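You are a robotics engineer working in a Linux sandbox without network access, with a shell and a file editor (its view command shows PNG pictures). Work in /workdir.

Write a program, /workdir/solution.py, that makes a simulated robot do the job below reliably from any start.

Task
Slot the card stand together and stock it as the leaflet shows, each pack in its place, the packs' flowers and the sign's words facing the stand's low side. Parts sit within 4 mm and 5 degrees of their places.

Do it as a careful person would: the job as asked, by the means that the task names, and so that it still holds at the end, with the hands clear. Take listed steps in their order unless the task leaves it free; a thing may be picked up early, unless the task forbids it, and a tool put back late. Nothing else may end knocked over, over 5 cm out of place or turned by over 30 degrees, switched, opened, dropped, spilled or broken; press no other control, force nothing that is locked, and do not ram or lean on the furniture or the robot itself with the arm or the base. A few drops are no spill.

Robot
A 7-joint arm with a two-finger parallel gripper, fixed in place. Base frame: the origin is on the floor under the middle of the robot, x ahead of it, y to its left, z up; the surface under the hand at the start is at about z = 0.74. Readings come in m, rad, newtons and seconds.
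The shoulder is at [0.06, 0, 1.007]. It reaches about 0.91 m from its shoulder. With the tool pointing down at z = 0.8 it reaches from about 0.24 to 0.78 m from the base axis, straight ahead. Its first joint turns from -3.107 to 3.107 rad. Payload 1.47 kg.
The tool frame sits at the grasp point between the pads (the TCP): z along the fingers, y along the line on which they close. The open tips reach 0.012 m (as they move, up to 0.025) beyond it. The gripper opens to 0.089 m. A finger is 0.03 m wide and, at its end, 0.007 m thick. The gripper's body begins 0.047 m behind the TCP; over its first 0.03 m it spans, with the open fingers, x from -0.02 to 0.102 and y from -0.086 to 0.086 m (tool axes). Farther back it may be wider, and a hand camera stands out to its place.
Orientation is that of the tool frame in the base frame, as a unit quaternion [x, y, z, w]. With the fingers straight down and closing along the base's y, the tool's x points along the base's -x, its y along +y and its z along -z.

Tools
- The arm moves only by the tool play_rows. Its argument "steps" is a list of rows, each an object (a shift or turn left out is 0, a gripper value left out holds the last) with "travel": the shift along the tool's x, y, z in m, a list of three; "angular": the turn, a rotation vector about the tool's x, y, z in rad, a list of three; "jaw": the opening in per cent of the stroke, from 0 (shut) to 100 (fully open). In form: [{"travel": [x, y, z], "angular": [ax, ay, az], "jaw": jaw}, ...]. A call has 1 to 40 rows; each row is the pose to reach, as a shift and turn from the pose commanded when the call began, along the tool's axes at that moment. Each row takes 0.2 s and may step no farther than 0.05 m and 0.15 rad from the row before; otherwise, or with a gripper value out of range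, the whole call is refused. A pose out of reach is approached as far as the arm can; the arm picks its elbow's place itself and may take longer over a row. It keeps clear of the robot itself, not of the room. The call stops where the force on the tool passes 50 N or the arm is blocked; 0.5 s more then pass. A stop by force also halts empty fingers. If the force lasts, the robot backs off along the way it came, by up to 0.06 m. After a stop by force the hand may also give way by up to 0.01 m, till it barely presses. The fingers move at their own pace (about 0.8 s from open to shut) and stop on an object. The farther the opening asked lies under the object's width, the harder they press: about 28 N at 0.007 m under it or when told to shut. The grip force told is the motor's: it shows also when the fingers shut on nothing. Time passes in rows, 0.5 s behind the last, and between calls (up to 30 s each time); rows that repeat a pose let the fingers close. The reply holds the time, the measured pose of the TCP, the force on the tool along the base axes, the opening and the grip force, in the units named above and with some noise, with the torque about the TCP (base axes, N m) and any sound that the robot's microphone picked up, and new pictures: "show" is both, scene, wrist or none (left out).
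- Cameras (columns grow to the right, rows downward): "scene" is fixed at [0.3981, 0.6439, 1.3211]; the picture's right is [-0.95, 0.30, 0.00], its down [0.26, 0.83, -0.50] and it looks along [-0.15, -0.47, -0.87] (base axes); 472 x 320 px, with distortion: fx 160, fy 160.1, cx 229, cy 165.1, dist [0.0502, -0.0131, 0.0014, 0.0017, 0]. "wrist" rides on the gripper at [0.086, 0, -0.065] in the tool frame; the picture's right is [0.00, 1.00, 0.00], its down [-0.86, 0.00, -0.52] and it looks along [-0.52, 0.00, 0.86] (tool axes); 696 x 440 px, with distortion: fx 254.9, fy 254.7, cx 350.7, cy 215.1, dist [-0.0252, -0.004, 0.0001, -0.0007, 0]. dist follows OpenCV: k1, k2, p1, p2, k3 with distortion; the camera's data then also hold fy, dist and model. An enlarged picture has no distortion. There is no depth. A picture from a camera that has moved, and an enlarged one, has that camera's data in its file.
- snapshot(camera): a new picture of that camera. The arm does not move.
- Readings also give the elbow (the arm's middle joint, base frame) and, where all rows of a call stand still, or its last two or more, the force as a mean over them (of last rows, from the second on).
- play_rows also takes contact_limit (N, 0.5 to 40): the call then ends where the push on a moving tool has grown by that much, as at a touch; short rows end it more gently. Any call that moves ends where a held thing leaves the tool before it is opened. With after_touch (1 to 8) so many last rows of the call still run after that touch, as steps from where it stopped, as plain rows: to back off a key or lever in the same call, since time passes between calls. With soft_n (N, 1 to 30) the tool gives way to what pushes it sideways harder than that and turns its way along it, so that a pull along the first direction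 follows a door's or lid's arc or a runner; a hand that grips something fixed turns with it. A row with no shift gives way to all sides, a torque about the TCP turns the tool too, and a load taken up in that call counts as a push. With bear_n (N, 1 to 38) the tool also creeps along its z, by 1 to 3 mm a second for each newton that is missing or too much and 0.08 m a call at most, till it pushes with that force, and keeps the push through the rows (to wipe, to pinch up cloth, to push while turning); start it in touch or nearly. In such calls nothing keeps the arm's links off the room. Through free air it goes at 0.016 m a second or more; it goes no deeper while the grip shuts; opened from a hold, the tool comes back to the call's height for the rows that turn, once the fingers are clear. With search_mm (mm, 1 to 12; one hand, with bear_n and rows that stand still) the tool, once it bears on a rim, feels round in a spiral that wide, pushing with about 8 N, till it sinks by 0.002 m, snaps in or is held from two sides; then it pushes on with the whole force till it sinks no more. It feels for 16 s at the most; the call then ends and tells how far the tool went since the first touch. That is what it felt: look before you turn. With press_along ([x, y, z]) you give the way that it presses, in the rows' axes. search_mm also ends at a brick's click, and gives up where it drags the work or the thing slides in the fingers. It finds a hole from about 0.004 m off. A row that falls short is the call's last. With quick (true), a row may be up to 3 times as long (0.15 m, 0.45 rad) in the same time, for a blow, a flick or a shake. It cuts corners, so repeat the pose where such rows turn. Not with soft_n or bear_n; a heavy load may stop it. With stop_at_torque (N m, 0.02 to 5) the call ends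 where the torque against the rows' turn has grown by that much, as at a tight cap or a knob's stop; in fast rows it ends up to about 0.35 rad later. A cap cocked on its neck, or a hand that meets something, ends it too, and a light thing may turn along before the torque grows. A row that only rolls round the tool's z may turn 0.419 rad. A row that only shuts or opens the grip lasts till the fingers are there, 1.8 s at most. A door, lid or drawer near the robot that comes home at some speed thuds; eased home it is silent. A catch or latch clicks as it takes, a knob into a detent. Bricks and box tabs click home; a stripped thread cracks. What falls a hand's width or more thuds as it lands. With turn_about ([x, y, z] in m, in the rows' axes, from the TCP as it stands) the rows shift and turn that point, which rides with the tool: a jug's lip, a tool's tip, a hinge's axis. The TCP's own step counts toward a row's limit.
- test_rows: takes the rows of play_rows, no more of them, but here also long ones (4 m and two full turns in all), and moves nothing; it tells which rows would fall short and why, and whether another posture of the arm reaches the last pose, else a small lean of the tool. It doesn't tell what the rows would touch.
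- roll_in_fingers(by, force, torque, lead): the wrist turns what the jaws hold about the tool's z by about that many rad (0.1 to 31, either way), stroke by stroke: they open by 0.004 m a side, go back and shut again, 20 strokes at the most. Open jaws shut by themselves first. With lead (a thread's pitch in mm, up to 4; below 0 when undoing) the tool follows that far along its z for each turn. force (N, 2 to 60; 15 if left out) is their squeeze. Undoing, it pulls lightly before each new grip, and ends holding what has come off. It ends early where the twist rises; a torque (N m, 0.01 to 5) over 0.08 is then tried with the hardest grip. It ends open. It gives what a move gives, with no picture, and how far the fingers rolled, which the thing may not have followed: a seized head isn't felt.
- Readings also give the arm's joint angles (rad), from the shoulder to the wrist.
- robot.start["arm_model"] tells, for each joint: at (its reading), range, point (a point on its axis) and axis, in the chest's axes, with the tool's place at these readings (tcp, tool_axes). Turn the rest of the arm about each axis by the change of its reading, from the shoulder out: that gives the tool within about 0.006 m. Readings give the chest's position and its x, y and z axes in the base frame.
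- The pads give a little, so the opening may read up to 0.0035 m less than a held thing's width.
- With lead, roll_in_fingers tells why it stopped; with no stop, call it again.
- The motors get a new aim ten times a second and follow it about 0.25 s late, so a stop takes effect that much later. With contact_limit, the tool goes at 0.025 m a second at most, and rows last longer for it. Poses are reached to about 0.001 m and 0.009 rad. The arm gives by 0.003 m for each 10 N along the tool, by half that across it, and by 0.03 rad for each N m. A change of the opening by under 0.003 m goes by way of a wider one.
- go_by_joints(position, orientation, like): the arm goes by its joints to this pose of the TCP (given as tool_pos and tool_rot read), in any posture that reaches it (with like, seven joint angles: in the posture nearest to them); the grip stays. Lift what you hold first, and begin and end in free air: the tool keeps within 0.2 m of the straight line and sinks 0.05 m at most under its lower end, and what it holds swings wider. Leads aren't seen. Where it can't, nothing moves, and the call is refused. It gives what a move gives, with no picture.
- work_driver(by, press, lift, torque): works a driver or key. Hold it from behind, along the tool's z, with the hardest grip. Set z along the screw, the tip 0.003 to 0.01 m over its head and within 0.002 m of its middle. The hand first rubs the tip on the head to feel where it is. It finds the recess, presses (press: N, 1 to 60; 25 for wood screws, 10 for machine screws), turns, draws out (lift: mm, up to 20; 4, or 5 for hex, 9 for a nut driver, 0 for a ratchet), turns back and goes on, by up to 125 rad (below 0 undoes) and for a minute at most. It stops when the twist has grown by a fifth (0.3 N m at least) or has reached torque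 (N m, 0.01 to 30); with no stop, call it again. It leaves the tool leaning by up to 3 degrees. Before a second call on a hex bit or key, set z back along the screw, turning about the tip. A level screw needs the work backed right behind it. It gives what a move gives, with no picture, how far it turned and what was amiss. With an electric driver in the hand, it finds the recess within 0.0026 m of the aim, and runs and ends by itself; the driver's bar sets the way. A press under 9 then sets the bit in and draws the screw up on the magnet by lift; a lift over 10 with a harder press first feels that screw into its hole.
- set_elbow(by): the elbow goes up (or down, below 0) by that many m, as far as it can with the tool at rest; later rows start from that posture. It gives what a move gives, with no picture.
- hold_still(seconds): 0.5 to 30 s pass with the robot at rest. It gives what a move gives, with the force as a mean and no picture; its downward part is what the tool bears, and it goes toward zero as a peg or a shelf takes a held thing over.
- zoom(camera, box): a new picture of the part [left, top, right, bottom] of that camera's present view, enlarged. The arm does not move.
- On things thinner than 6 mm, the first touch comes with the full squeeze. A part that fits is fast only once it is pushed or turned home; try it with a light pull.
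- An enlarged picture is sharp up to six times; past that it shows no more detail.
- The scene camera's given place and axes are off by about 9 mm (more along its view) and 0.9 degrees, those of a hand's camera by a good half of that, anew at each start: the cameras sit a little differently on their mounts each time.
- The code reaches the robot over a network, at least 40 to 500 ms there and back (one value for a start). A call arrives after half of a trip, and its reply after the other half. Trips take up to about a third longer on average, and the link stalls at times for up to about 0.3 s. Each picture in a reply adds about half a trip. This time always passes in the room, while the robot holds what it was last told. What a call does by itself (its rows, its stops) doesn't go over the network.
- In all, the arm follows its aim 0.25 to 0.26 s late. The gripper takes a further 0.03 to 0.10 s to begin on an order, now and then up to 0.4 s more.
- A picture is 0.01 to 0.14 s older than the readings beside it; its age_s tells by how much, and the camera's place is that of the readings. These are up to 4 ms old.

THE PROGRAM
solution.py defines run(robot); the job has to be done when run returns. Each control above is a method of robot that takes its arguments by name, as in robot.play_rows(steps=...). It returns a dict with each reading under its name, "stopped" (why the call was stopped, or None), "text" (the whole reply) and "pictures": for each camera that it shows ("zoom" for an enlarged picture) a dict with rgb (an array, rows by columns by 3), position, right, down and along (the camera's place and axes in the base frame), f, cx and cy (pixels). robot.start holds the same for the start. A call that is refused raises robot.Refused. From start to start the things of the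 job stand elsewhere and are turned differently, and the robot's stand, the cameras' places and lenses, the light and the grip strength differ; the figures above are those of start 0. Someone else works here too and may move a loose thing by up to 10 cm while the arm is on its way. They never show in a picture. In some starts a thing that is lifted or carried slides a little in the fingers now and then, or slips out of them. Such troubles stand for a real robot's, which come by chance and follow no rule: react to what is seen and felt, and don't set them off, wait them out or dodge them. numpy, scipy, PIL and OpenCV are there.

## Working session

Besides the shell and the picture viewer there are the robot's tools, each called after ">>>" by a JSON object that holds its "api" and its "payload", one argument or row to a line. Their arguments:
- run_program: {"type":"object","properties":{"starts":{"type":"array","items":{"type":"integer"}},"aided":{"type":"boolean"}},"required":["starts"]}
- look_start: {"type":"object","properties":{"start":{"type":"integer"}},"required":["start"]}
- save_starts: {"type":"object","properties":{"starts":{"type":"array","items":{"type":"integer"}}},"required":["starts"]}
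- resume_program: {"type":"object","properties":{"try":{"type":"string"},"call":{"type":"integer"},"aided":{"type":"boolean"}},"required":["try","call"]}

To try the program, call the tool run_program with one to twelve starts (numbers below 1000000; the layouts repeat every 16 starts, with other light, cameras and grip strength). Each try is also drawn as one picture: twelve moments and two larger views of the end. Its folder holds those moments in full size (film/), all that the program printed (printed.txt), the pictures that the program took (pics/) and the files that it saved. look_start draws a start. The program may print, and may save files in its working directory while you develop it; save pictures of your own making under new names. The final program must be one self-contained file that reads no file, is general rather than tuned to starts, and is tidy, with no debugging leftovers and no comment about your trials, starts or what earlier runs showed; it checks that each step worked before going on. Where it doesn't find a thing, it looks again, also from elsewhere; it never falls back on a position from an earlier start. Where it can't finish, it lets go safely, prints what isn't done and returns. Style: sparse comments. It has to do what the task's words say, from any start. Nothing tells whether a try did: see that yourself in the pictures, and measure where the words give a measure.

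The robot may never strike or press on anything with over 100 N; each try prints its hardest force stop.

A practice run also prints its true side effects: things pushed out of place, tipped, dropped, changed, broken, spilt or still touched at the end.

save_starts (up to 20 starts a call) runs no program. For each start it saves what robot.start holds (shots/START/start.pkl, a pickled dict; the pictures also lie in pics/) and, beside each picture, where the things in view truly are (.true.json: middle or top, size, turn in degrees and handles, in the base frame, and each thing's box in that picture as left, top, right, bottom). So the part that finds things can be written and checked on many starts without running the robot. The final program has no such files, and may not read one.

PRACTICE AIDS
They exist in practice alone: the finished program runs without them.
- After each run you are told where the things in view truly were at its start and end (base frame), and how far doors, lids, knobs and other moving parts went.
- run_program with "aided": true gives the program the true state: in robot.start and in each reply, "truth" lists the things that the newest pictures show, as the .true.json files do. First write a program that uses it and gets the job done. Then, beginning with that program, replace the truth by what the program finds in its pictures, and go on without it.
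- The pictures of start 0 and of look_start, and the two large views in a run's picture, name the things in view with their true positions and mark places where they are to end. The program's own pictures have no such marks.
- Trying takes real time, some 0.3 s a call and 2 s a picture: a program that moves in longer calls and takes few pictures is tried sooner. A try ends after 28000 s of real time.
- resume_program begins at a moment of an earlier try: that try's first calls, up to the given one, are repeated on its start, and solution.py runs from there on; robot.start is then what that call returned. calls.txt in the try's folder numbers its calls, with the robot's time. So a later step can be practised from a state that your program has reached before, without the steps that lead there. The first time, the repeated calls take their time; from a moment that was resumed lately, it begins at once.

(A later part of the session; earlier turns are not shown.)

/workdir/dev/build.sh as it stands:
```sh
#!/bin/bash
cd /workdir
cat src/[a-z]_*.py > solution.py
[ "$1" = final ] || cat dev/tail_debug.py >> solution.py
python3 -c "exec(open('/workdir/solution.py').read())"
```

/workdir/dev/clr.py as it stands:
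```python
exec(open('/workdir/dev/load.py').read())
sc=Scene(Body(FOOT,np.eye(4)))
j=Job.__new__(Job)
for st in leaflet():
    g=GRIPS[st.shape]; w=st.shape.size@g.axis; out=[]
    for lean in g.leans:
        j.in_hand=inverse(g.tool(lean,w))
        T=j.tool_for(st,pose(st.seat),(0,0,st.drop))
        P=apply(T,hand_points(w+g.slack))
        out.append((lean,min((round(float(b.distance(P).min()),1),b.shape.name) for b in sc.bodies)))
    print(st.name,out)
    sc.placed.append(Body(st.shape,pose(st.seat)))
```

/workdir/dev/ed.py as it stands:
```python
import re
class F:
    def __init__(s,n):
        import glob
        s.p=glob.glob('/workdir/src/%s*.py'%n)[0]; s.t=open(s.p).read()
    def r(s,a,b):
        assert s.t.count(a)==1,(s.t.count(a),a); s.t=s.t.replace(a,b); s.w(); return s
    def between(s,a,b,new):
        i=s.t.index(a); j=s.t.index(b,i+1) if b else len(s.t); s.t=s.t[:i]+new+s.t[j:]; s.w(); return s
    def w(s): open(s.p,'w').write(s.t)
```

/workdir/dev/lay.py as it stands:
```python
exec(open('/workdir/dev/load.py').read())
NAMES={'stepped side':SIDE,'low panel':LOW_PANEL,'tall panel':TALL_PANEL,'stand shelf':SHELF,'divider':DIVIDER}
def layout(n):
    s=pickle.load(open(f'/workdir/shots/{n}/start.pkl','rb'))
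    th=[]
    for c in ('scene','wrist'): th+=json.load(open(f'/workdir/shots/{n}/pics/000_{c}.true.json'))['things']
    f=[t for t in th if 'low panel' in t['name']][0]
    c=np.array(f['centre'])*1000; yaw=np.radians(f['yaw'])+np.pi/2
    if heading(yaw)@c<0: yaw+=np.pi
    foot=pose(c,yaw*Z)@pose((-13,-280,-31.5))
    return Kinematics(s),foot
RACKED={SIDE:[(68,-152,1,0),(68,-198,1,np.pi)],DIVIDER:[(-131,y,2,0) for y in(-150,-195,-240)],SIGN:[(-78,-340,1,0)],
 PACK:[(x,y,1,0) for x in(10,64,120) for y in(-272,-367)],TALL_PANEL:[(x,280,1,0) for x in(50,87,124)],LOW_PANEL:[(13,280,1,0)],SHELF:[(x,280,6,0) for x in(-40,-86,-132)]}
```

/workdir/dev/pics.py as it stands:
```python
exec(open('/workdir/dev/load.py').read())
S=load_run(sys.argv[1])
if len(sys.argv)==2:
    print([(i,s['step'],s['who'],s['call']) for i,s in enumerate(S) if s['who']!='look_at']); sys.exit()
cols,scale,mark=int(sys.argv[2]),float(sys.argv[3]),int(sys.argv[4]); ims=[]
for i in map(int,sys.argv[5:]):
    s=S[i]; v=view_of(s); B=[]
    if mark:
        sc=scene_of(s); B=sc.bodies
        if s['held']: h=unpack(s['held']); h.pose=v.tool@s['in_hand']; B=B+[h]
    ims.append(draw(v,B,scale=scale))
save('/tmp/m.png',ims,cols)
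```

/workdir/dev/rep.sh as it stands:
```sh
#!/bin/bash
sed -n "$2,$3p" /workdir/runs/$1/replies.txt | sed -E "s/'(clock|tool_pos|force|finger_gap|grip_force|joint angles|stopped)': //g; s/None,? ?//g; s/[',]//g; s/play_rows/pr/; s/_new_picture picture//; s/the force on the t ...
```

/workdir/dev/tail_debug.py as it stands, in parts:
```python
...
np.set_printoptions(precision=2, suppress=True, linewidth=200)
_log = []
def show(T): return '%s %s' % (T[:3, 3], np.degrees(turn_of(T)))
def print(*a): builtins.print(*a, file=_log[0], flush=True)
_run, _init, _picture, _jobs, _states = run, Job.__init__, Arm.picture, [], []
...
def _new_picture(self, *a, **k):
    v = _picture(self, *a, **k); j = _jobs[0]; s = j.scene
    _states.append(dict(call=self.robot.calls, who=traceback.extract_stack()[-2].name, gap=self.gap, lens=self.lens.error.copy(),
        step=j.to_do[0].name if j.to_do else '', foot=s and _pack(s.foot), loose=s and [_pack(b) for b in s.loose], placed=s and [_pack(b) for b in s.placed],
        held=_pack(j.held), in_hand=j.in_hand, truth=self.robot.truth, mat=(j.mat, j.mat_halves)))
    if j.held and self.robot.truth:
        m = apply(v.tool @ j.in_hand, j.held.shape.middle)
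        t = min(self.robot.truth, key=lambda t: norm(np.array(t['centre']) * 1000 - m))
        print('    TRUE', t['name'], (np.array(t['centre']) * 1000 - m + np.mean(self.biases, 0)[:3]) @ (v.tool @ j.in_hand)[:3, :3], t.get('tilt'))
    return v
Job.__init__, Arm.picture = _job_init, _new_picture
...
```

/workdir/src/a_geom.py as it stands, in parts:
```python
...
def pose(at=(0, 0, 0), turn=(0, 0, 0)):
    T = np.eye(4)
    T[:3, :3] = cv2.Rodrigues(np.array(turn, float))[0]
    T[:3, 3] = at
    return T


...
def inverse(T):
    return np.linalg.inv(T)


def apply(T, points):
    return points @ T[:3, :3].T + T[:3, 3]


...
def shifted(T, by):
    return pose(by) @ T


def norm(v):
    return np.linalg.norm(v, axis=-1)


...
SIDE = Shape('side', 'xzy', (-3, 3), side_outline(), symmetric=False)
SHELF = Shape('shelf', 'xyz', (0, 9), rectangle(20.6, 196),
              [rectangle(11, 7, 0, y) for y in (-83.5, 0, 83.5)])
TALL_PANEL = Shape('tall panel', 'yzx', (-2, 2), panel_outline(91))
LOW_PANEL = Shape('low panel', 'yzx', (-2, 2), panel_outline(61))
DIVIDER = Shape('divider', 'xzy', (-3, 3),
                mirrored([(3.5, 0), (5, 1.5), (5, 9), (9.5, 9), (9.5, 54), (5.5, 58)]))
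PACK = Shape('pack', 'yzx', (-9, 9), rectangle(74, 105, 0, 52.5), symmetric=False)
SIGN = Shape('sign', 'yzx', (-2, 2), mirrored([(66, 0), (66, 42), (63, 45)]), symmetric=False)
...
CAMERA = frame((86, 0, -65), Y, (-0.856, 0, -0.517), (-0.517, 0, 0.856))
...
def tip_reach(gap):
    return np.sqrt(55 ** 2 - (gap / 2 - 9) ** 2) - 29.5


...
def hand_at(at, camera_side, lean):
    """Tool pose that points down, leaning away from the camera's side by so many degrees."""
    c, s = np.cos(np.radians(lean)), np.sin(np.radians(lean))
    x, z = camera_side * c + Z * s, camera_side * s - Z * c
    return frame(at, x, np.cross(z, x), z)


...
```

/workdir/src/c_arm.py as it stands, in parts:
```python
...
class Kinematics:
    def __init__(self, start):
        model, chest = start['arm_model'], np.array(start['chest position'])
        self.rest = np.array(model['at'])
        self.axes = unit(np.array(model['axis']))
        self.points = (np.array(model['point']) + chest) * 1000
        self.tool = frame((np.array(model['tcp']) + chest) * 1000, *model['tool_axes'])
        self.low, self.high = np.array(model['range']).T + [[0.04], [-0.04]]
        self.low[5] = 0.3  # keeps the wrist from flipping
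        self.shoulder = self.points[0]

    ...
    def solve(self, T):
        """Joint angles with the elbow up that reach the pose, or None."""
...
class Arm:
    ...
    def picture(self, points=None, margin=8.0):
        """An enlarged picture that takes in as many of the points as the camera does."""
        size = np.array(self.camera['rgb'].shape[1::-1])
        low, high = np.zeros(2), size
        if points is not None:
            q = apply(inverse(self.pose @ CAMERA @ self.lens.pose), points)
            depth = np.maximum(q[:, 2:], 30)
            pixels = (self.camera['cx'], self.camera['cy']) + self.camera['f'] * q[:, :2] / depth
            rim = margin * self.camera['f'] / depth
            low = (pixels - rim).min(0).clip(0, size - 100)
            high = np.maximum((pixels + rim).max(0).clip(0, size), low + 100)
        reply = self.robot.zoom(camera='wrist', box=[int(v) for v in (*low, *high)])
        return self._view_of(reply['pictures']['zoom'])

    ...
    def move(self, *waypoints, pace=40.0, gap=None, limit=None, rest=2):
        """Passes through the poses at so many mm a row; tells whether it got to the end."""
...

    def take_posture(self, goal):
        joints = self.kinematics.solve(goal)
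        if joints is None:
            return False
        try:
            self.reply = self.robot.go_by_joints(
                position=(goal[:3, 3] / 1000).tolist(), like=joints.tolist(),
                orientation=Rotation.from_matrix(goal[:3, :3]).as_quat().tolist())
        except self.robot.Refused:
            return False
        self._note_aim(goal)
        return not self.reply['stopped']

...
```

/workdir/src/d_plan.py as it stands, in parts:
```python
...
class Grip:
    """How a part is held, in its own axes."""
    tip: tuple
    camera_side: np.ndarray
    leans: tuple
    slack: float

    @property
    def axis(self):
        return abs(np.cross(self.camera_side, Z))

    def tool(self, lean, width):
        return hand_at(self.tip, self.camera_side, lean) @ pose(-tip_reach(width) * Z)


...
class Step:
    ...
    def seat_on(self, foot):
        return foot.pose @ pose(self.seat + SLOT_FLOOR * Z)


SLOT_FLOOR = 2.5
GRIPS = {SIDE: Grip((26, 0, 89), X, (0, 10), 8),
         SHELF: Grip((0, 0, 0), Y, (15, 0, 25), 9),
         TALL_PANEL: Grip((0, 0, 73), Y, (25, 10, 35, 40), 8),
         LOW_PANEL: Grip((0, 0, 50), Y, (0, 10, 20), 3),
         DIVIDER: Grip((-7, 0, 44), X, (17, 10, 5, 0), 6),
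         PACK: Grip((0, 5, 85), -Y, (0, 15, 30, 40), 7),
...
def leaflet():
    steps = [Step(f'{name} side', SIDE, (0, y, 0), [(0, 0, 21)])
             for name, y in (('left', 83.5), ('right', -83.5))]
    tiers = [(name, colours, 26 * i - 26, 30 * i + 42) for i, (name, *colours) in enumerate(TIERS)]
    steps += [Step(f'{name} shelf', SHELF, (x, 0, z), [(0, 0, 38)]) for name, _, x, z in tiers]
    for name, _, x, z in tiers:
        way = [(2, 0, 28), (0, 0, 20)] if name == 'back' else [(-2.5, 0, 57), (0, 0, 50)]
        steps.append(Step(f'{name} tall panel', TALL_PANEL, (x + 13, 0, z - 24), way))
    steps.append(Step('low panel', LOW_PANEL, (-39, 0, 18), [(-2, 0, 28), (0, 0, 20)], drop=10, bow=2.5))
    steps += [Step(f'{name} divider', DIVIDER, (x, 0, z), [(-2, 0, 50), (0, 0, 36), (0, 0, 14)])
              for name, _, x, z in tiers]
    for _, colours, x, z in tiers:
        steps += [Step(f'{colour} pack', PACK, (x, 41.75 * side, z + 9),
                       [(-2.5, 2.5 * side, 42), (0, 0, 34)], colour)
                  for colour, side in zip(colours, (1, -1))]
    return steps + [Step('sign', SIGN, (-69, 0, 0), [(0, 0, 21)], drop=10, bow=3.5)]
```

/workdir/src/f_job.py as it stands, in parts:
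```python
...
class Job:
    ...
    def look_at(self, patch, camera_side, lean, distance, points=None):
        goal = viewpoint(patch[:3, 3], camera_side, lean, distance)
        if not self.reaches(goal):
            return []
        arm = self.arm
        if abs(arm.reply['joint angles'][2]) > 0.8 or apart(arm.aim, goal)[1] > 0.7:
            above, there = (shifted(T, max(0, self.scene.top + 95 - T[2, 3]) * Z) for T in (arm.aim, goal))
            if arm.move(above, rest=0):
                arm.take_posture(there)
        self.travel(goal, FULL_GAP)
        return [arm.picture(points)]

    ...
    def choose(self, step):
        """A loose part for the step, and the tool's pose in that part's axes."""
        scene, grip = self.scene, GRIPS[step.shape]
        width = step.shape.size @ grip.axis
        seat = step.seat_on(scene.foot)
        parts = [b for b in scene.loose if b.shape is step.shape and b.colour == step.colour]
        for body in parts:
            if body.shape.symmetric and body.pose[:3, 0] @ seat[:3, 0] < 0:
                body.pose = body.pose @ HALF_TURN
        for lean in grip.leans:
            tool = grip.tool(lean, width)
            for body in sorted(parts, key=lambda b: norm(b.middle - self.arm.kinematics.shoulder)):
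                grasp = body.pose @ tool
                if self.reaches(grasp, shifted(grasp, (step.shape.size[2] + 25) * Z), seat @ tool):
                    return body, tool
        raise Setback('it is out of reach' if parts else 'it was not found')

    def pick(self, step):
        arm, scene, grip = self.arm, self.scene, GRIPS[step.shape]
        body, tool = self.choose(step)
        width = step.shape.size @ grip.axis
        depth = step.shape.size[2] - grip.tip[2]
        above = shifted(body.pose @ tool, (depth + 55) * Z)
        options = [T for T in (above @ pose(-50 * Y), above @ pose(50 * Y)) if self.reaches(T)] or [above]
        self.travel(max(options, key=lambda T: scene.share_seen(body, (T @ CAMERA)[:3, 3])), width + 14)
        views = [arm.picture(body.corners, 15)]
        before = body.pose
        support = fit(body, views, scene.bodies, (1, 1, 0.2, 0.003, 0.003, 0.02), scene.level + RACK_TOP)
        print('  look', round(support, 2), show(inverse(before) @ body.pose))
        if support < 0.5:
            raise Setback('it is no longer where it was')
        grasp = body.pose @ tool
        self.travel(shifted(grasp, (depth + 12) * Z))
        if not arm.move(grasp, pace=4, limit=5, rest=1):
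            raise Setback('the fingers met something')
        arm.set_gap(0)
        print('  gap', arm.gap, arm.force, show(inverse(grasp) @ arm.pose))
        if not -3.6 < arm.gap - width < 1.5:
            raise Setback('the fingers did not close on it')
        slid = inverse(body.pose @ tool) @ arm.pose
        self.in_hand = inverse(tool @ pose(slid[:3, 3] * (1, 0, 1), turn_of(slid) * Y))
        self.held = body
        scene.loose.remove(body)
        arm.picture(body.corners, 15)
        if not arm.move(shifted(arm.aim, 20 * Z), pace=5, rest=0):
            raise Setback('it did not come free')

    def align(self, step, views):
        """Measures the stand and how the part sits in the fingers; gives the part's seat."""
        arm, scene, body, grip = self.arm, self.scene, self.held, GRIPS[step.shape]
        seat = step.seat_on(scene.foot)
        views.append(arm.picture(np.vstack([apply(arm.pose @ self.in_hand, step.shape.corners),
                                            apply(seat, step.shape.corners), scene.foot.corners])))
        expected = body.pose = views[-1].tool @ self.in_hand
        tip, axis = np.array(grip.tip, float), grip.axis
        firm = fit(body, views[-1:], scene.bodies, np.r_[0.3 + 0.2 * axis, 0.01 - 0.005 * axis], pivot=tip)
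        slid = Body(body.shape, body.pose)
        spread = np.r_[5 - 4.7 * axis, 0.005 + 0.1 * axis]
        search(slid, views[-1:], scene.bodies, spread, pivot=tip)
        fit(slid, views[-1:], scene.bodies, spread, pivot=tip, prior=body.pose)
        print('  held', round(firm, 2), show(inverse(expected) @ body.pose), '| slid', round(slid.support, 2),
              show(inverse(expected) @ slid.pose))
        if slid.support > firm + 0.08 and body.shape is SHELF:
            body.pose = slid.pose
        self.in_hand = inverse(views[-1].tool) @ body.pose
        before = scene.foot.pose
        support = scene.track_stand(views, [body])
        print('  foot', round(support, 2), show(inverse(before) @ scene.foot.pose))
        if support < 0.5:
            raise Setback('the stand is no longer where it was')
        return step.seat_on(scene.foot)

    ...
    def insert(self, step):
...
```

```bash
cd /workdir && python3 - <<'E'
import glob,json,cv2
S=set()
for f in glob.glob('runs/0*/pics/*zoom.png'):
    p=json.load(open(f[:-3]+'json')); h,w=cv2.imread(f).shape[:2]; S.add((round(w/h,2),w,h,round(p['f']/255,1)))
S=sorted(S); print(S[:12],S[-5:], sorted(S,key=lambda s:-s[3])[:5])
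E
sed -n 150,175p runs/011_start0/replies.txt | cut -c1-120 | head -8
```

```text
[(1.48, 472, 319, 1.4), (1.58, 696, 441, 0.9), (1.58, 696, 441, 1.0), (1.58, 696, 441, 1.1), (1.58, 696, 441, 1.2), (1.58, 696, 441, 1.3), (1.58, 696, 441, 1.4), (1.58, 696, 441, 1.5), (1.58, 696, 441, 1.6), (1.58, 696, 441, 1.7), (1.58, 696, 441, 1.8), (1.58, 696, 441, 1.9)] [(1.58, 696, 441, 6.9), (1.58, 696, 441, 7.1), (1.58, 696, 441, 7.2), (1.58, 696, 441, 7.3), (1.58, 696, 441, 7.4)] [(1.58, 696, 441, 7.4), (1.58, 696, 441, 7.3), (1.58, 696, 441, 7.2), (1.58, 696, 441, 7.1), (1.58, 696, 441, 6.9)]
150 play_rows ['work', 'release', 'move'] 6 {'clock': 293.7, 'tool_pos': [0.4198, 0.3475, 0.8869], 'force': [-0.7, 0.2, 
151 play_rows ['look_at', 'travel', 'move'] 8 {'clock': 295.9, 'tool_pos': [0.3479, 0.2345, 0.9316], 'force': [0.6, -0.7
152 zoom ['look_at', '_new_picture', 'picture'] 0 {'clock': None, 'tool_pos': None, 'force': None, 'finger_gap': None, '
153 play_rows ['pick', 'travel', 'move'] 15 {'clock': 300.2, 'tool_pos': [0.2499, 0.5885, 0.9214], 'force': [0.2, 0.2, -
154 zoom ['pick', '_new_picture', 'picture'] 0 {'clock': None, 'tool_pos': None, 'force': None, 'finger_gap': None, 'gri
155 play_rows ['pick', 'travel', 'move'] 6 {'clock': 302.1, 'tool_pos': [0.2863, 0.6232, 0.8924], 'force': [-0.4, -0.1, 
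156 play_rows ['work', 'pick', 'move'] 12 {'clock': 305.1, 'tool_pos': [0.2862, 0.6242, 0.8491], 'force': [0.1, -1.0, 0.
157 play_rows ['pick', 'set_gap', 'move'] 2 {'clock': 306.5, 'tool_pos': [0.2863, 0.6242, 0.849], 'force': [0.8, 0.1, -0
```

```bash
cd /workdir && python3 - <<'E'
exec(open('/workdir/dev/load.py').read())
M={SIDE:[(50.5,0,102),(52,0,0),(31,0,133)],SHELF:[(0,98,9),(0,-98,9)],TALL_PANEL:[(0,95,91),(0,100,86),(0,-95,91)],LOW_PANEL:[(0,95,61),(0,100,56),(0,-95,61)],DIVIDER:[(9.5,0,9),(9.5,0,54)],PACK:[(0,-37,105),(0,-37,0)],SIGN:[(0,-63,45),(0,-66,42)]}
for sh,ms in M.items():
    g=GRIPS[sh]
    for lean in g.leans:
        C=g.tool(lean,sh.size@g.axis)@CAMERA
        def row(p): q=apply(inverse(C),np.array(p,float)); return 215+255*q[1]/q[2]
        print(sh.name,lean,C[:3,3],[(m,round(row(m)),round(row(m-Z)-row(m),2),round(row(m+g.camera_side)-row(m),2)) for m in ms])
E
python3 dev/pics.py 011_start0 | tail -c 700
```

```text
side 0 [112.     0.   179.17] [((50.5, 0, 102), 248, np.float64(-1.62), np.float64(-2.07)), ((52, 0, 0), 158, np.float64(-0.45), np.float64(-1.35)), ((31, 0, 133), 357, np.float64(-3.08), np.float64(-1.79))]
side 10 [ 95.04   0.   192.74] [((50.5, 0, 102), 237, np.float64(-1.11), np.float64(-2.29)), ((52, 0, 0), 177, np.float64(-0.29), np.float64(-1.29)), ((31, 0, 133), 339, np.float64(-2.6), np.float64(-2.46))]
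shelf 15 [ -0.    59.65 109.66] [((0, 98, 9), 23, np.float64(1.31), np.float64(-3.48)), ((0, -98, 9), 439, np.float64(-2.02), np.float64(-1.3))]
shelf 0 [ 0.   86.   90.48] [((0, 98, 9), 5, np.float64(0.75), np.float64(-5.19)), ((0, -98, 9), 393, np.float64(-1.72), np.float64(-0.77))]
shelf 25 [ -0.    39.7  118.35] [((0, 98, 9), 42, np.float64(1.4), np.float64(-2.66)), ((0, -98, 9), 474, np.float64(-2.29), np.float64(-1.83))]
tall panel 25 [ -0.    39.88 190.96] [((0, 95, 91), 36, np.float64(1.59), np.float64(-2.92)), ((0, 100, 86), 30, np.float64(1.58), np.float64(-2.79)), ((0, -95, 91), 492, np.float64(-2.63), np.float64(-1.97))]
tall panel 10 [  0.    69.06 176.62] [((0, 95, 91), 16, np.float64(1.31), np.float64(-4.41)), ((0, 100, 86), 1, np.float64(1.45), np.float64(-4.31)), ((0, -95, 91), 439, np.float64(-2.15), np.float64(-1.13))]
tall panel 35 [ -0.    18.79 196.09] [((0, 95, 91), 55, np.float64(1.59), np.float64(-2.21)), ((0, 100, 86), 52, np.float64(1.54), np.float64(-2.11)), ((0, -95, 91), 532, np.float64(-3.04), np.float64(-2.84))]
tall panel 40 [ -0.     8.   197.26] [((0, 95, 91), 65, np.float64(1.57), np.float64(-1.93)), ((0, 100, 86), 63, np.float64(1.51), np.float64(-1.84)), ((0, -95, 91), 553, np.float64(-3.27), np.float64(-3.41))]
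low panel 0 [  0.    86.   140.05] [((0, 95, 61), 18, np.float64(0.57), np.float64(-5.12)), ((0, 100, 56), -3, np.float64(0.84), np.float64(-5.16)), ((0, -95, 61), 395, np.float64(-1.77), np.float64(-0.78))]
low panel 10 [  0.    69.06 153.62] [((0, 95, 61), 24, np.float64(1.1), np.float64(-4.0)), ((0, 100, 56), 11, np.float64(1.22), np.float64(-3.92)), ((0, -95, 61), 425, np.float64(-1.96), np.float64(-1.12))]
low panel 20 [  0.    50.01 164.04] [((0, 95, 61), 38, np.float64(1.33), np.float64(-3.08)), ((0, 100, 56), 30, np.float64(1.36), np.float64(-2.97)), ((0, -95, 61), 457, np.float64(-2.2), np.float64(-1.58))]
divider 17 [ 48.88   0.   155.38] [((9.5, 0, 9), 219, np.float64(-0.43), np.float64(-1.63)), ((9.5, 0, 54), 247, np.float64(-0.85), np.float64(-2.22))]
divider 10 [ 62.04   0.   147.74] [((9.5, 0, 9), 213, np.float64(-0.6), np.float64(-1.61)), ((9.5, 0, 54), 251, np.float64(-1.17), np.float64(-2.12))]
divider 5 [ 70.81   0.   141.32] [((9.5, 0, 9), 209, np.float64(-0.73), np.float64(-1.59)), ((9.5, 0, 54), 255, np.float64(-1.4), np.float64(-2.01))]
divider 0 [ 79.     0.   134.17] [((9.5, 0, 9), 206, np.float64(-0.86), np.float64(-1.56)), ((9.5, 0, 54), 259, np.float64(-1.61), np.float64(-1.88))]
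pack 0 [  0.  -81.  175.5] [((0, -37, 105), 219, np.float64(-1.61), np.float64(-2.62)), ((0, -37, 0), 137, np.float64(-0.37), np.float64(-1.5))]
pack 15 [ -0.   -54.65 194.67] [((0, -37, 105), 193, np.float64(-0.54), np.float64(-2.77)), ((0, -37, 0), 166, np.float64(-0.12), np.float64(-1.35))]
pack 30 [  0.   -24.23 206.38] [((0, -37, 105), 178, np.float64(0.32), np.float64(-2.53)), ((0, -37, 0), 194, np.float64(0.08), np.float64(-1.24))]
pack 40 [ -0.    -2.71 209.61] [((0, -37, 105), 173, np.float64(0.73), np.float64(-2.26)), ((0, -37, 0), 213, np.float64(0.19), np.float64(-1.18))]
sign 40 [ -0.    46.   156.26] [((0, -63, 45), 33, np.float64(1.72), np.float64(-1.76)), ((0, -66, 42), 33, np.float64(1.67), np.float64(-1.72))]
nt tall panel', 'align', 144), (45, 'front tall panel', 'align', 147), (47, 'middle tall panel', 'pick', 154), (48, 'middle tall panel', 'pick', 158), (49, 'middle tall panel', 'align', 161), (50, 'middle tall panel', 'align', 164), (52, 'back tall panel', 'pick', 171), (53, 'back tall panel', 'pick', 175), (54, 'back tall panel', 'align', 178), (55, 'back tall panel', 'align', 181), (57, 'low panel', 'pick', 188), (58, 'low panel', 'pick', 192), (59, 'low panel', 'align', 195), (60, 'low panel', 'align', 198), (62, 'front divider', 'pick', 205), (63, 'front divider', 'pick', 209), (64, 'front divider', 'align', 212), (65, 'front divider', 'align', 215), (66, 'front divider', 'align', 218)]
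```

```bash
cd /workdir && python3 - <<'E'
import sys; sys.path.insert(0,'dev')
from ed import F
d=F('d')
d.r("""    leans: tuple
    slack: float
""","""    leans: tuple
    slack: float
    corner: tuple
""")
d.between("GRIPS = {","HUES =","""GRIPS = {SIDE: Grip((26, 0, 89), X, (0, 10), 8, (48, 0, 102)),
         SHELF: Grip((0, 0, 0), Y, (15, 0), 9, (0, 90, 9)),
         TALL_PANEL: Grip((0, 0, 73), Y, (25, 35, 10, 40), 8, (0, 93, 91)),
         LOW_PANEL: Grip((0, 0, 50), Y, (0, 10, 20), 3, (0, 93, 61)),
         DIVIDER: Grip((-7.5, 0, 44), X, (8, 0), 6, (9.5, 0, 35)),
         PACK: Grip((0, 5, 85), -Y, (0, 15, 30, 40), 7, (0, -33, 105)),
         SIGN: Grip((0, 54, 32), -Y, (40,), 3, (0, -60, 45))}
""")
d.r("(x + 13, 0, z - 24)","(x + 13, 0, z - 23.3)").r("(-39, 0, 18)","(-39, 0, 18.7)")
F('c').r("self.low[5] = 0.3  # keeps the wrist from flipping","self.low[[1, 5]] = -0.9, 0.3  # keeps the elbow off the body and the wrist from flipping")
f=F('f')
f.r("""        arm.picture(body.corners, 15)
        if not arm.move(shifted""","""        arm.picture(body.corners, 15)
        self.close_up()
        if not arm.move(shifted""")
f.r("""    def align(self, step, views):""","""    def close_up(self):
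        corner = apply(self.arm.pose @ self.in_hand, np.array([GRIPS[self.held.shape].corner]))
        return self.arm.picture(corner, 0)

    def align(self, step, views):""")
f.r("""        seat = step.seat_on(scene.foot)
        views.append(""","""        seat = step.seat_on(scene.foot)
        self.close_up()
        views.append(""")
f.r("if abs(arm.reply['joint angles'][2]) > 0.8 or","if arm.is_contorted() or")
F('c').r("""            low = (pixels - rim).min(0).clip(0, size - 100)
            high = np.maximum((pixels + rim).max(0).clip(0, size), low + 100)
""","""            low, high = (pixels - rim).min(0).clip(0, size), (pixels + rim).max(0).clip(0, size)
            half = np.maximum(high - low, size / 6) / 2
            middle = ((low + high) / 2).clip(half, size - half)
            low, high = middle - half, middle + half
""").r("""    def take_posture(self, goal):""","""    def is_contorted(self):
        joints = self.kinematics.solve(self.aim)
        return joints is None or abs(joints - self.reply['joint angles'])[:3].max() > 0.7

    def take_posture(self, goal):""")
p='dev/tail_debug.py'; t=open(p).read()
i=t.index("        print('    TRUE'"); j=t.index("    return v")
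t=t[:i]+"""        off = (np.array(t['centre']) * 1000 - m + np.mean(self.biases, 0)[:3]) @ (v.tool @ j.in_hand)[:3, :3]
        if _states[-1]['who'] == 'close_up':
            print('    TRUE' if norm(off) < 3 else '    TRUE SLIP', t['name'], off, t.get('tilt'))
            if CHEAT and 3 < norm(off) < 40: j.in_hand = j.in_hand @ pose(off * (1 - GRIPS[j.held.shape].axis))
"""+t[j:]
t=t.replace("_log = []","_log = []; CHEAT = True")
open(p,'w').write(t)
E
dev/build.sh && python3 dev/clr.py | cut -c1-200
```

```text
left side [(0, (72.7, 'foot')), (10, (70.6, 'foot'))]
right side [(0, (72.7, 'foot')), (10, (70.6, 'foot'))]
front shelf [(15, (16.8, 'side')), (0, (24.7, 'side'))]
middle shelf [(15, (18.2, 'shelf')), (0, (21.3, 'shelf'))]
back shelf [(15, (18.2, 'shelf')), (0, (21.3, 'shelf'))]
front tall panel [(25, (5.3, 'shelf')), (35, (3.5, 'shelf')), (10, (8.3, 'shelf')), (40, (2.7, 'shelf'))]
middle tall panel [(25, (5.3, 'shelf')), (35, (3.5, 'shelf')), (10, (8.3, 'shelf')), (40, (2.7, 'shelf'))]
back tall panel [(25, (13.2, 'tall panel')), (35, (12.4, 'tall panel')), (10, (14.9, 'tall panel')), (40, (12.2, 'tall panel'))]
low panel [(0, (1.0, 'tall panel')), (10, (-0.2, 'tall panel')), (20, (-0.4, 'tall panel'))]
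front divider [(8, (3.5, 'tall panel')), (0, (3.0, 'tall panel'))]
middle divider [(8, (3.5, 'tall panel')), (0, (3.0, 'tall panel'))]
back divider [(8, (3.5, 'tall panel')), (0, (3.0, 'tall panel'))]
pink pack [(0, (12.0, 'tall panel')), (15, (11.5, 'tall panel')), (30, (11.5, 'tall panel')), (40, (7.2, 'tall panel'))]
green pack [(0, (12.0, 'tall panel')), (15, (11.5, 'tall panel')), (30, (11.0, 'pack')), (40, (5.7, 'pack'))]
yellow pack [(0, (10.0, 'pack')), (15, (7.0, 'pack')), (30, (4.0, 'pack')), (40, (2.2, 'pack'))]
blue pack [(0, (10.0, 'pack')), (15, (7.0, 'pack')), (30, (4.0, 'pack')), (40, (2.2, 'pack'))]
purple pack [(0, (10.0, 'pack')), (15, (7.0, 'pack')), (30, (4.0, 'pack')), (40, (2.2, 'pack'))]
orange pack [(0, (10.0, 'pack')), (15, (7.0, 'pack')), (30, (4.0, 'pack')), (40, (2.2, 'pack'))]
sign [(40, (2.2, 'low panel'))]
```

>>> {"api": "run_program", "payload": {
  "starts": [0,3,6,10],
  "aided": true
}}

```text
start 0: the program ran to its end; ended at 502 s after 301 calls; force stops 0; side effects: none; picture: runs/012_start0/film.png
truly, at the start (base frame, m): stepped side middle [0.571, 0.313, 0.819], turned 45.0 degrees; stepped side middle [0.603, 0.281, 0.819], turned -135.0 degrees; low panel middle [0.226, 0.58, 0.782], turned -45.0 degrees; tall panel middle [0.252, 0.606, 0.797], turned -45.0 degrees; tall panel middle [0.279, 0.632, 0.797], turned -45.0 degrees; tall panel middle [0.305, 0.658, 0.797], turned -45.0 degrees; stand shelf middle [0.189, 0.542, 0.761], turned -44.0 degrees; divider middle [0.429, 0.174, 0.782], turned 45.0 degrees; stand shelf middle [0.156, 0.51, 0.761], turned -47.0 degrees; divider middle [0.46, 0.142, 0.782], turned 45.0 degrees; stand shelf middle [0.124, 0.477, 0.761], turned -44.0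 degrees; divider middle [0.492, 0.11, 0.782], turned 45.0 degrees; pink card pack middle [0.721, 0.159, 0.804], turned -45.0 degrees; green card pack middle [0.692, 0.265, 0.804], turned -45.0 degrees; yellow card pack middle [0.682, 0.12, 0.804], turned -45.0 degrees; blue card pack middle [0.759, 0.198, 0.804], turned -45.0 degrees
truly, at the end (base frame, m): stepped side middle [0.355, 0.432, 0.82], turned 45.0 degrees; stepped side middle [0.474, 0.313, 0.82], turned 45.0 degrees; low panel middle [0.387, 0.345, 0.801], turned -45.0 degrees; tall panel middle [0.405, 0.363, 0.816], turned -45.0 degrees; tall panel middle [0.424, 0.382, 0.846], turned -45.0 degrees; tall panel middle [0.442, 0.4, 0.876], turned -45.0 degrees; stand shelf middle [0.433, 0.39, 0.859], turned -45.0 degrees; divider middle [0.397, 0.354, 0.824], turned 45.0 degrees; stand shelf middle [0.415, 0.372, 0.829], turned -45.0 degrees; divider middle [0.415, 0.373, 0.854], turned 45.0 degrees; stand shelf middle [0.397, 0.354, 0.799], turned -45.0 degrees; divider middle [0.433, 0.391, 0.884], turned 45.0 degrees; pink card pack middle [0.721, 0.159, 0.804], turned -45.0 degrees; green card pack middle [0.692, 0.265, 0.804], turned -45.0 degrees; yellow card pack middle [0.682, 0.12, 0.804], turned -45.0 degrees; blue card pack middle [0.759, 0.198, 0.804], turned -45.0 degrees
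<run_path>.Setback: it is out of reach
left ['pink pack', 'green pack', 'yellow pack'] real 617 cpu 28

start 3: the program ran to its end; ended at 216 s after 120 calls; force stops 0; side effects: none; picture: runs/012_start3/film.png
truly, at the start (base frame, m): stepped side middle [0.535, 0.349, 0.819], turned 45.0 degrees; stepped side middle [0.568, 0.316, 0.819], turned -135.0 degrees; low panel middle [0.191, 0.615, 0.782], turned -45.0 degrees; tall panel middle [0.217, 0.641, 0.797], turned -45.0 degrees; tall panel middle [0.243, 0.668, 0.797], turned -45.0 degrees; tall panel middle [0.269, 0.694, 0.797], turned -45.0 degrees; stand shelf middle [0.153, 0.578, 0.761], turned -44.0 degrees; divider middle [0.393, 0.209, 0.782], turned 45.0 degrees; stand shelf middle [0.121, 0.545, 0.761], turned -47.0 degrees; divider middle [0.425, 0.177, 0.782], turned 45.0 degrees; stand shelf middle [0.088, 0.513, 0.761], turned -44.0 degrees; divider middle [0.457, 0.146, 0.782], turned 45.0 degrees; pink card pack middle [0.685, 0.194, 0.804], turned -45.0 degrees; green card pack middle [0.657, 0.301, 0.804], turned -45.0 degrees; yellow card pack middle [0.646, 0.156, 0.804], turned -45.0 degrees; blue card pack middle [0.724, 0.233, 0.804], turned -45.0 degrees
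truly, at the end (base frame, m): stepped side middle [0.321, 0.468, 0.82], turned 45.0 degrees; stepped side middle [0.439, 0.349, 0.82], turned 45.0 degrees; low panel middle [0.191, 0.615, 0.782], turned -45.0 degrees; tall panel middle [0.217, 0.641, 0.797], turned -45.0 degrees; tall panel middle [0.243, 0.668, 0.797], turned -45.0 degrees; tall panel middle [0.269, 0.694, 0.797], turned -45.0 degrees; stand shelf middle [0.154, 0.578, 0.761], turned -44.0 degrees; divider middle [0.393, 0.209, 0.782], turned 45.0 degrees; stand shelf middle [0.167, 0.534, 0.761], turned -45.0 degrees; divider middle [0.425, 0.177, 0.782], turned 45.0 degrees; stand shelf middle [0.362, 0.39, 0.799], turned -45.0 degrees; divider middle [0.457, 0.146, 0.782], turned 45.0 degrees; pink card pack middle [0.685, 0.194, 0.804], turned -45.0 degrees; green card pack middle [0.657, 0.301, 0.804], turned -45.0 degrees; yellow card pack middle [0.646, 0.156, 0.804], turned -45.0 degrees; blue card pack middle [0.724, 0.233, 0.804], turned -45.0 degrees
<run_path>.Setback: the arm did not get there (stopped in row 8: the held thing left the tool; the commanded pose is now the measured one)
left ['middle shelf', 'back shelf', 'front tall panel'] real 290 cpu 25

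start 6: the program ran to its end; ended at 484 s after 289 calls; force stops 0; side effects: none; picture: runs/012_start6/film.png
truly, at the start (base frame, m): stepped side middle [0.571, 0.384, 0.819], turned 45.0 degrees; stepped side middle [0.603, 0.351, 0.819], turned -135.0 degrees; low panel middle [0.226, 0.651, 0.782], turned -45.0 degrees; tall panel middle [0.252, 0.677, 0.797], turned -45.0 degrees; tall panel middle [0.279, 0.703, 0.797], turned -45.0 degrees; tall panel middle [0.305, 0.729, 0.797], turned -45.0 degrees; stand shelf middle [0.189, 0.613, 0.761], turned -44.0 degrees; divider middle [0.429, 0.245, 0.782], turned 45.0 degrees; stand shelf middle [0.156, 0.581, 0.761], turned -47.0 degrees; divider middle [0.46, 0.213, 0.782], turned 45.0 degrees; stand shelf middle [0.124, 0.548, 0.761], turned -44.0 degrees; divider middle [0.492, 0.181, 0.782], turned 45.0 degrees; pink card pack middle [0.721, 0.23, 0.804], turned -45.0 degrees; green card pack middle [0.692, 0.336, 0.804], turned -45.0 degrees; yellow card pack middle [0.682, 0.191, 0.804], turned -45.0 degrees; blue card pack middle [0.759, 0.269, 0.804], turned -45.0 degrees
truly, at the end (base frame, m): stepped side middle [0.356, 0.503, 0.82], turned 45.0 degrees; stepped side middle [0.475, 0.385, 0.82], turned 45.0 degrees; low panel middle [0.389, 0.417, 0.801], turned -45.0 degrees; tall panel middle [0.407, 0.435, 0.816], turned -45.0 degrees; tall panel middle [0.425, 0.453, 0.846], turned -45.0 degrees; tall panel middle [0.444, 0.472, 0.876], turned -45.0 degrees; stand shelf middle [0.434, 0.462, 0.859], turned -45.0 degrees; divider middle [0.398, 0.425, 0.824], turned 45.0 degrees; stand shelf middle [0.416, 0.444, 0.829], turned -45.0 degrees; divider middle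 [0.416, 0.444, 0.854], turned 45.0 degrees; stand shelf middle [0.398, 0.426, 0.799], turned -45.0 degrees; divider middle [0.434, 0.462, 0.884], turned 45.0 degrees; pink card pack middle [0.721, 0.23, 0.804], turned -45.0 degrees; green card pack middle [0.692, 0.336, 0.804], turned -45.0 degrees; yellow card pack middle [0.682, 0.191, 0.804], turned -45.0 degrees; blue card pack middle [0.759, 0.269, 0.804], turned -45.0 degrees
<run_path>.Setback: it is out of reach
left ['pink pack', 'green pack', 'yellow pack'] real 591 cpu 28

start 10: the program ran to its end; ended at 248 s after 126 calls; force stops 0; side effects: card stand shelf2 is still touched; picture: runs/012_start10/film.png
truly, at the start (base frame, m): stepped side middle [0.525, -0.232, 0.819], turned 0.0 degrees; stepped side middle [0.525, -0.278, 0.819], turned 180.0 degrees; low panel middle [0.47, 0.2, 0.782], turned -90.0 degrees; tall panel middle [0.507, 0.2, 0.797], turned -90.0 degrees; tall panel middle [0.544, 0.2, 0.797], turned -90.0 degrees; tall panel middle [0.581, 0.2, 0.797], turned -90.0 degrees; stand shelf middle [0.417, 0.2, 0.761], turned -89.0 degrees; divider middle [0.326, -0.23, 0.782], turned 0.0 degrees; stand shelf middle [0.371, 0.2, 0.761], turned -92.0 degrees; divider middle [0.326, -0.275, 0.782], turned 0.0 degrees; stand shelf middle [0.325, 0.2, 0.761], turned -89.0 degrees; divider middle [0.326, -0.32, 0.782], turned 0.0 degrees; pink card pack middle [0.522, -0.447, 0.804], turned -90.0 degrees; green card pack middle [0.577, -0.352, 0.804], turned -90.0 degrees; yellow card pack middle [0.467, -0.447, 0.804], turned -90.0 degrees; blue card pack middle [0.577, -0.447, 0.804], turned -90.0 degrees
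truly, at the end (base frame, m): stepped side middle [0.458, 0.003, 0.831], turned 1.0 degrees; stepped side middle [0.456, -0.165, 0.821], turned 0.0 degrees; tall panel middle [0.581, 0.2, 0.797], turned -90.0 degrees; divider middle [0.326, -0.23, 0.782], turned 0.0 degrees; divider middle [0.326, -0.275, 0.782], turned 0.0 degrees; stand shelf middle [0.43, -0.081, 0.81], turned -90.0 degrees; divider middle [0.326, -0.32, 0.782], turned 0.0 degrees; pink card pack middle [0.522, -0.447, 0.804], turned -90.0 degrees; green card pack middle [0.577, -0.352, 0.804], turned -90.0 degrees; yellow card pack middle [0.467, -0.447, 0.804], turned -90.0 degrees; blue card pack middle [0.577, -0.447, 0.804], turned -90.0 degrees; purple card pack middle [0.467, -0.352, 0.804], turned -90.0 degrees; orange card pack middle [0.522, -0.352, 0.804], turned -90.0 degrees; stand sign middle [0.379, -0.419, 0.775], turned -90.0 degrees; stand foot middle [0.447, -0.08, 0.758], turned -90.0 degrees; card stand work board middle [0.452, -0.08, 0.755], turned -90.0 degrees
<run_path>.Setback: it does not go in
left ['front shelf', 'middle shelf', 'back shelf'] real 340 cpu 25
```

```bash
cd /workdir && python3 - <<'E'
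exec(open('/workdir/dev/lay.py').read())
for n in (0,6,10,12):
    k,foot=layout(n)
    print(n,show(foot))
    for side in (-Y,Y):
      for lean in (0,15,30,40,-15,-30):
        t=hand_at((0,0,85),side,lean)@pose(-tip_reach(18)*Z)
        o=[]
        for r in RACKED[PACK]:
            o.append(''.join('+' if k.solve(shifted(foot@pose(r[:3])@t,up*Z)) is not None else '-' for up in (0,60,130,200)))
        print('  ',side[1],lean,*o,'|',*[''.join('+' if k.solve(foot@pose((x,y,z+up))@t) is not None else '-' for up in (0,100)) for x,z in((-26,53),(26,113)) for y in (42,-42)])
E
tail -22 runs/012_start0/log.txt | cut -c1-150
```

```text
0 [414.8  372.82 750.5 ] [ 0.  0. 45.]
   -1.0 0 ++++ ++++ ++++ +++- ++-- ---- | ++ ++ ++ ++
   -1.0 15 ++++ ++++ ++++ ++++ +++- ++-- | ++ ++ ++ ++
   -1.0 30 ++++ ++++ ++++ ++++ ++++ ++++ | ++ ++ ++ ++
   -1.0 40 ++++ ++++ ++++ ++++ ++++ ++++ | ++ ++ ++ ++
   -1.0 -15 ++++ +++- +++- ---- +--- ---- | ++ ++ ++ ++
   -1.0 -30 +++- ---- ++-- ---- ---- ---- | ++ ++ ++ ++
   1.0 0 ++++ ++++ ++++ +++- ++-- ---- | ++ ++ ++ ++
   1.0 15 ++++ +++- +++- ---- +--- ---- | ++ ++ ++ ++
   1.0 30 +++- ---- ++-- ---- ---- ---- | ++ ++ ++ ++
   1.0 40 +++- ---- ---- ---- ---- ---- | ++ ++ ++ ++
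   1.0 -15 ++++ ++++ ++++ ++++ +++- ++-- | ++ ++ ++ ++
   1.0 -30 ++++ ++++ ++++ ++++ ++++ ++++ | ++ ++ ++ ++
6 [414.8  443.82 750.5 ] [ 0.  0. 45.]
   -1.0 0 ++++ ++++ +++- ++-- +--- ---- | ++ ++ ++ ++
   -1.0 15 ++++ ++++ ++++ +++- ++-- ---- | ++ ++ ++ ++
   -1.0 30 ++++ ++++ ++++ ++++ +++- ++-- | ++ ++ ++ ++
   -1.0 40 ++++ ++++ ++++ ++++ +++- +++- | ++ ++ ++ ++
   -1.0 -15 ++++ ++-- ++-- ---- ---- ---- | ++ ++ ++ ++
   -1.0 -30 +++- ---- +--- ---- ---- ---- | ++ ++ ++ ++
   1.0 0 ++++ ++++ +++- ++-- +--- ---- | ++ ++ ++ ++
   1.0 15 ++++ ++-- ++-- ---- ---- ---- | ++ ++ ++ ++
   1.0 30 +++- ---- +--- ---- ---- ---- | ++ ++ ++ ++
   1.0 40 +++- ---- ---- ---- ---- ---- | ++ ++ ++ ++
   1.0 -15 ++++ ++++ ++++ +++- ++-- ---- | ++ ++ ++ ++
   1.0 -30 ++++ ++++ ++++ ++++ +++- ++-- | ++ ++ ++ ++
10 [457.  -80.  750.5] [0. 0. 0.]
   -1.0 0 ++++ ++++ ++++ ++++ ++++ ++-- | ++ ++ ++ ++
   -1.0 15 ++++ ++++ ++++ ++++ ++++ ++++ | ++ ++ ++ ++
   -1.0 30 ++++ ++++ ++++ ++++ ++++ ++++ | ++ ++ ++ ++
   -1.0 40 ++++ ++++ ++++ ++++ ++++ ++++ | ++ ++ ++ ++
   -1.0 -15 ++++ +++- ++++ ++-- +++- ---- | ++ ++ ++ ++
   -1.0 -30 ++++ +--- +++- ---- +--- ---- | ++ ++ ++ ++
   1.0 0 ++++ ++++ ++++ ++++ ++++ ++-- | ++ ++ ++ ++
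   1.0 15 ++++ +++- ++++ ++-- +++- ---- | ++ ++ ++ ++
   1.0 30 ++++ +--- +++- ---- +--- ---- | ++ ++ ++ ++
   1.0 40 +++- ---- ++-- ---- ---- ---- | ++ ++ ++ ++
   1.0 -15 ++++ ++++ ++++ ++++ ++++ ++++ | ++ ++ ++ ++
   1.0 -30 ++++ ++++ ++++ ++++ ++++ ++++ | ++ ++ ++ ++
12 [485.8  230.82 750.5 ] [ 0.  0. 45.]
   -1.0 0 ++++ ++-- +++- ---- +--- ---- | ++ ++ ++ ++
   -1.0 15 ++++ ++++ ++++ +++- +++- ---- | ++ ++ ++ ++
   -1.0 30 ++++ ++++ ++++ ++++ ++++ +++- | ++ ++ ++ ++
   -1.0 40 ++++ ++++ ++++ ++++ ++++ ++++ | ++ ++ ++ ++
   -1.0 -15 +++- ---- +--- ---- ---- ---- | ++ ++ ++ ++
   -1.0 -30 ---- ---- ---- ---- ---- ---- | ++ ++ ++ ++
   1.0 0 ++++ ++-- +++- ---- +--- ---- | ++ ++ ++ ++
   1.0 15 +++- ---- +--- ---- ---- ---- | ++ ++ ++ ++
   1.0 30 ---- ---- ---- ---- ---- ---- | ++ ++ ++ ++
   1.0 40 ---- ---- ---- ---- ---- ---- | ++ ++ ++ ++
   1.0 -15 ++++ ++++ ++++ +++- +++- ---- | ++ ++ ++ ++
   1.0 -30 ++++ ++++ ++++ ++++ ++++ +++- | ++ ++ ++ ++
  foot 0.94 [-0.08  0.03  0.17] [ 0.   -0.01 -0.  ]
  down [0.68 0.08 1.11] [ 0.16 -0.16  0.25] [-0.6 -1.3  7.7] None
  foot 0.97 [0.1  0.59 0.07] [0.01 0.   0.01]
  seated 0.91 [-0.21 -0.69  0.59] [-0.67  0.17  0.05]
pink pack 501.5 [0.415, -0.038, 0.115, 2.035, 0.054, 0.979, -0.279]
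Traceback (most recent call last):
  File "solution.py", line 1293, in run
    try: _run(_Spy(robot))
         ~~~~^^^^^^^^^^^^^
  File "solution.py", line 1254, in run
    Job(robot).work()
    ~~~~~~~~~~~~~~~^^
  File "solution.py", line 1246, in work
    self.pick(step)
    ~~~~~~~~~^^^^^^
  File "solution.py", line 1119, in pick
    body, tool = self.choose(step)
                 ~~~~~~~~~~~^^^^^^
  File "solution.py", line 1115, in choose
    raise Setback('it is out of reach' if parts else 'it was not found')
<run_path>.Setback: it is out of reach
```

```bash
cd /workdir && sed -n '/^front shelf/,$p' runs/012_start10/log.txt | cut -c1-150; n=$(wc -l < runs/012_start3/replies.txt); dev/rep.sh 012_start3 $((n-4)) $n 330
```

```text
front shelf 183.6 [-0.403, -0.552, 0.286, 2.66, 0.227, 0.853, -0.284]
  look 0.92 [ 0.2  -0.13  0.02] [ 0.01 -0.02  0.04]
  gap 20.5 [ 1.  -0.3 -0.5] [ 0.11 -0.28 -0.43] [ 0.07  0.12 -0.09]
    TRUE stand shelf [0.69 0.01 0.49] 0
    TRUE stand shelf [0.29 0.66 0.5 ] 1
  held 0.88 [ 0.15 -0.13 -0.03] [ 0.02 -0.02 -0.2 ] | slid 0.87 [ 0.17 -0.07 -0.2 ] [-0.06 -0.02 -0.22]
  foot 0.96 [ 0.35 -0.19  0.06] [ 0.   -0.   -0.02]
    TRUE stand shelf [ 0.36 -0.18 -0.1 ] 1
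  held 0.89 [ 0.01  0.02 -0.03] [ 0.05 -0.03  0.01] | slid 0.89 [ 0.01  0.03 -0.11] [ 0.08 -0.04  0.01]
  foot 0.94 [0.08 0.01 0.05] [ 0.01 -0.   -0.01]
  down [ 0.27  0.1  30.3 ] [ 0.37 -0.01  0.  ] [-0.5 -0.6 -1. ] stopped in row 10:
    TRUE stand shelf [-0.27  0.79 -0.12] 1
  held 0.88 [ 0.05  0.02 -0.02] [ 0.06 -0.01  0.11] | slid 0.88 [ 0.06  0.27 -0.37] [ 0.41 -0.02  0.09]
  foot 0.93 [-0.15 -0.13 -0.16] [-0.    0.   -0.03]
  down [0.37 0.29 5.8 ] [0.16 0.05 0.07] [-0.1 -0.5 -0.2] stopped in row 24:
    TRUE stand shelf [-0.31 -0.26  0.39] 4
  held 0.62 [ 0.05 -0.01 -0.01] [ 0.03  0.01 -0.2 ] | slid 0.86 [0.02 0.18 0.32] [ 3.73 -0.    0.19]
  foot 0.94 [0.03 0.33 0.16] [ 0.   -0.    0.07]
  down [ 1.18 -0.2   4.94] [ 0.3  -0.07 -0.23] [-0.6  1.1  0.5] stopped in row 10:
    TRUE stand shelf [-0.44  0.02  0.32] 3
  held 0.69 [0.14 0.45 0.11] [0.18 0.01 0.01] | slid 0.77 [ 0.12  0.49 -0.37] [ 3.53  0.   -0.14]
  foot 0.93 [ 0.09 -0.2  -0.05] [-0.01  0.   -0.01]
  down [ 0.12 -0.13  5.  ] [0.49 0.07 0.13] [-0.2  0.9  1.6] stopped in row 9: 
    TRUE stand shelf [ 0.12 -0.56  0.15] 4
  held 0.69 [0.05 0.2  0.08] [0.1  0.04 0.03] | slid 0.82 [-0.16 -0.44  0.88] [4.01 0.02 0.  ]
  foot 0.93 [ 0.09  0.02 -0.  ] [-0.    0.   -0.03]
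  down [0.68 0.32 5.39] [ 0.37 -0.27  0.12] [0.7 1.1 0.4] stopped in row 10:
    TRUE stand shelf [-0.12  0.24 -0.  ] 3
  held 0.57 [0.19 0.31 0.05] [0.06 0.06 0.15] | slid 0.85 [0.09 0.38 0.23] [ 3.61  0.06 -0.02]
  foot 0.94 [-0.05 -0.02 -0.02] [ 0.01 -0.    0.02]
  down [ 0.49 -0.9   5.03] [0.13 0.06 0.01] [-1.   0.1  1.6] stopped in row 9: 
Traceback (most recent call last):
  File "solution.py", line 1293, in run
    try: _run(_Spy(robot))
         ~~~~^^^^^^^^^^^^^
  File "solution.py", line 1254, in run
    Job(robot).work()
    ~~~~~~~~~~~~~~~^^
  File "solution.py", line 1247, in work
    self.insert(step)
    ~~~~~~~~~~~^^^^^^
  File "solution.py", line 1203, in insert
    raise Setback('it does not go in')
<run_path>.Setback: it does not go in

116 pr [pick set_gap move] 2 {211.8 [0.1265 0.54 0.7829] [0.2 0.4 -0.1] 0.0208 28.2 [1.117 0.459 0.29 2.087 0.211 0.476 -1.136] } []
117 zoom [pick ] 0 {} []
118 zoom [close_up ] 0 {} []
119 pr [work pick move] 5 {213.8 [0.1267 0.5396 0.8023] [-0.6 0.4 0.0] 0.0208 27.9 [1.108 0.415 0.297 2.086 0.211 0.52 -1.127] } []
120 pr [insert travel move] 15 {215.9 [0.2282 0.5087 0.9347] [1.9 -0.6 -0.5] 0.0 20.7 [0.906 0.18 0.278 1.965 0.243 0.908 -1.29] stopped in row 8: the held thing left the tool; the commanded pose is now the measured one} []
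```

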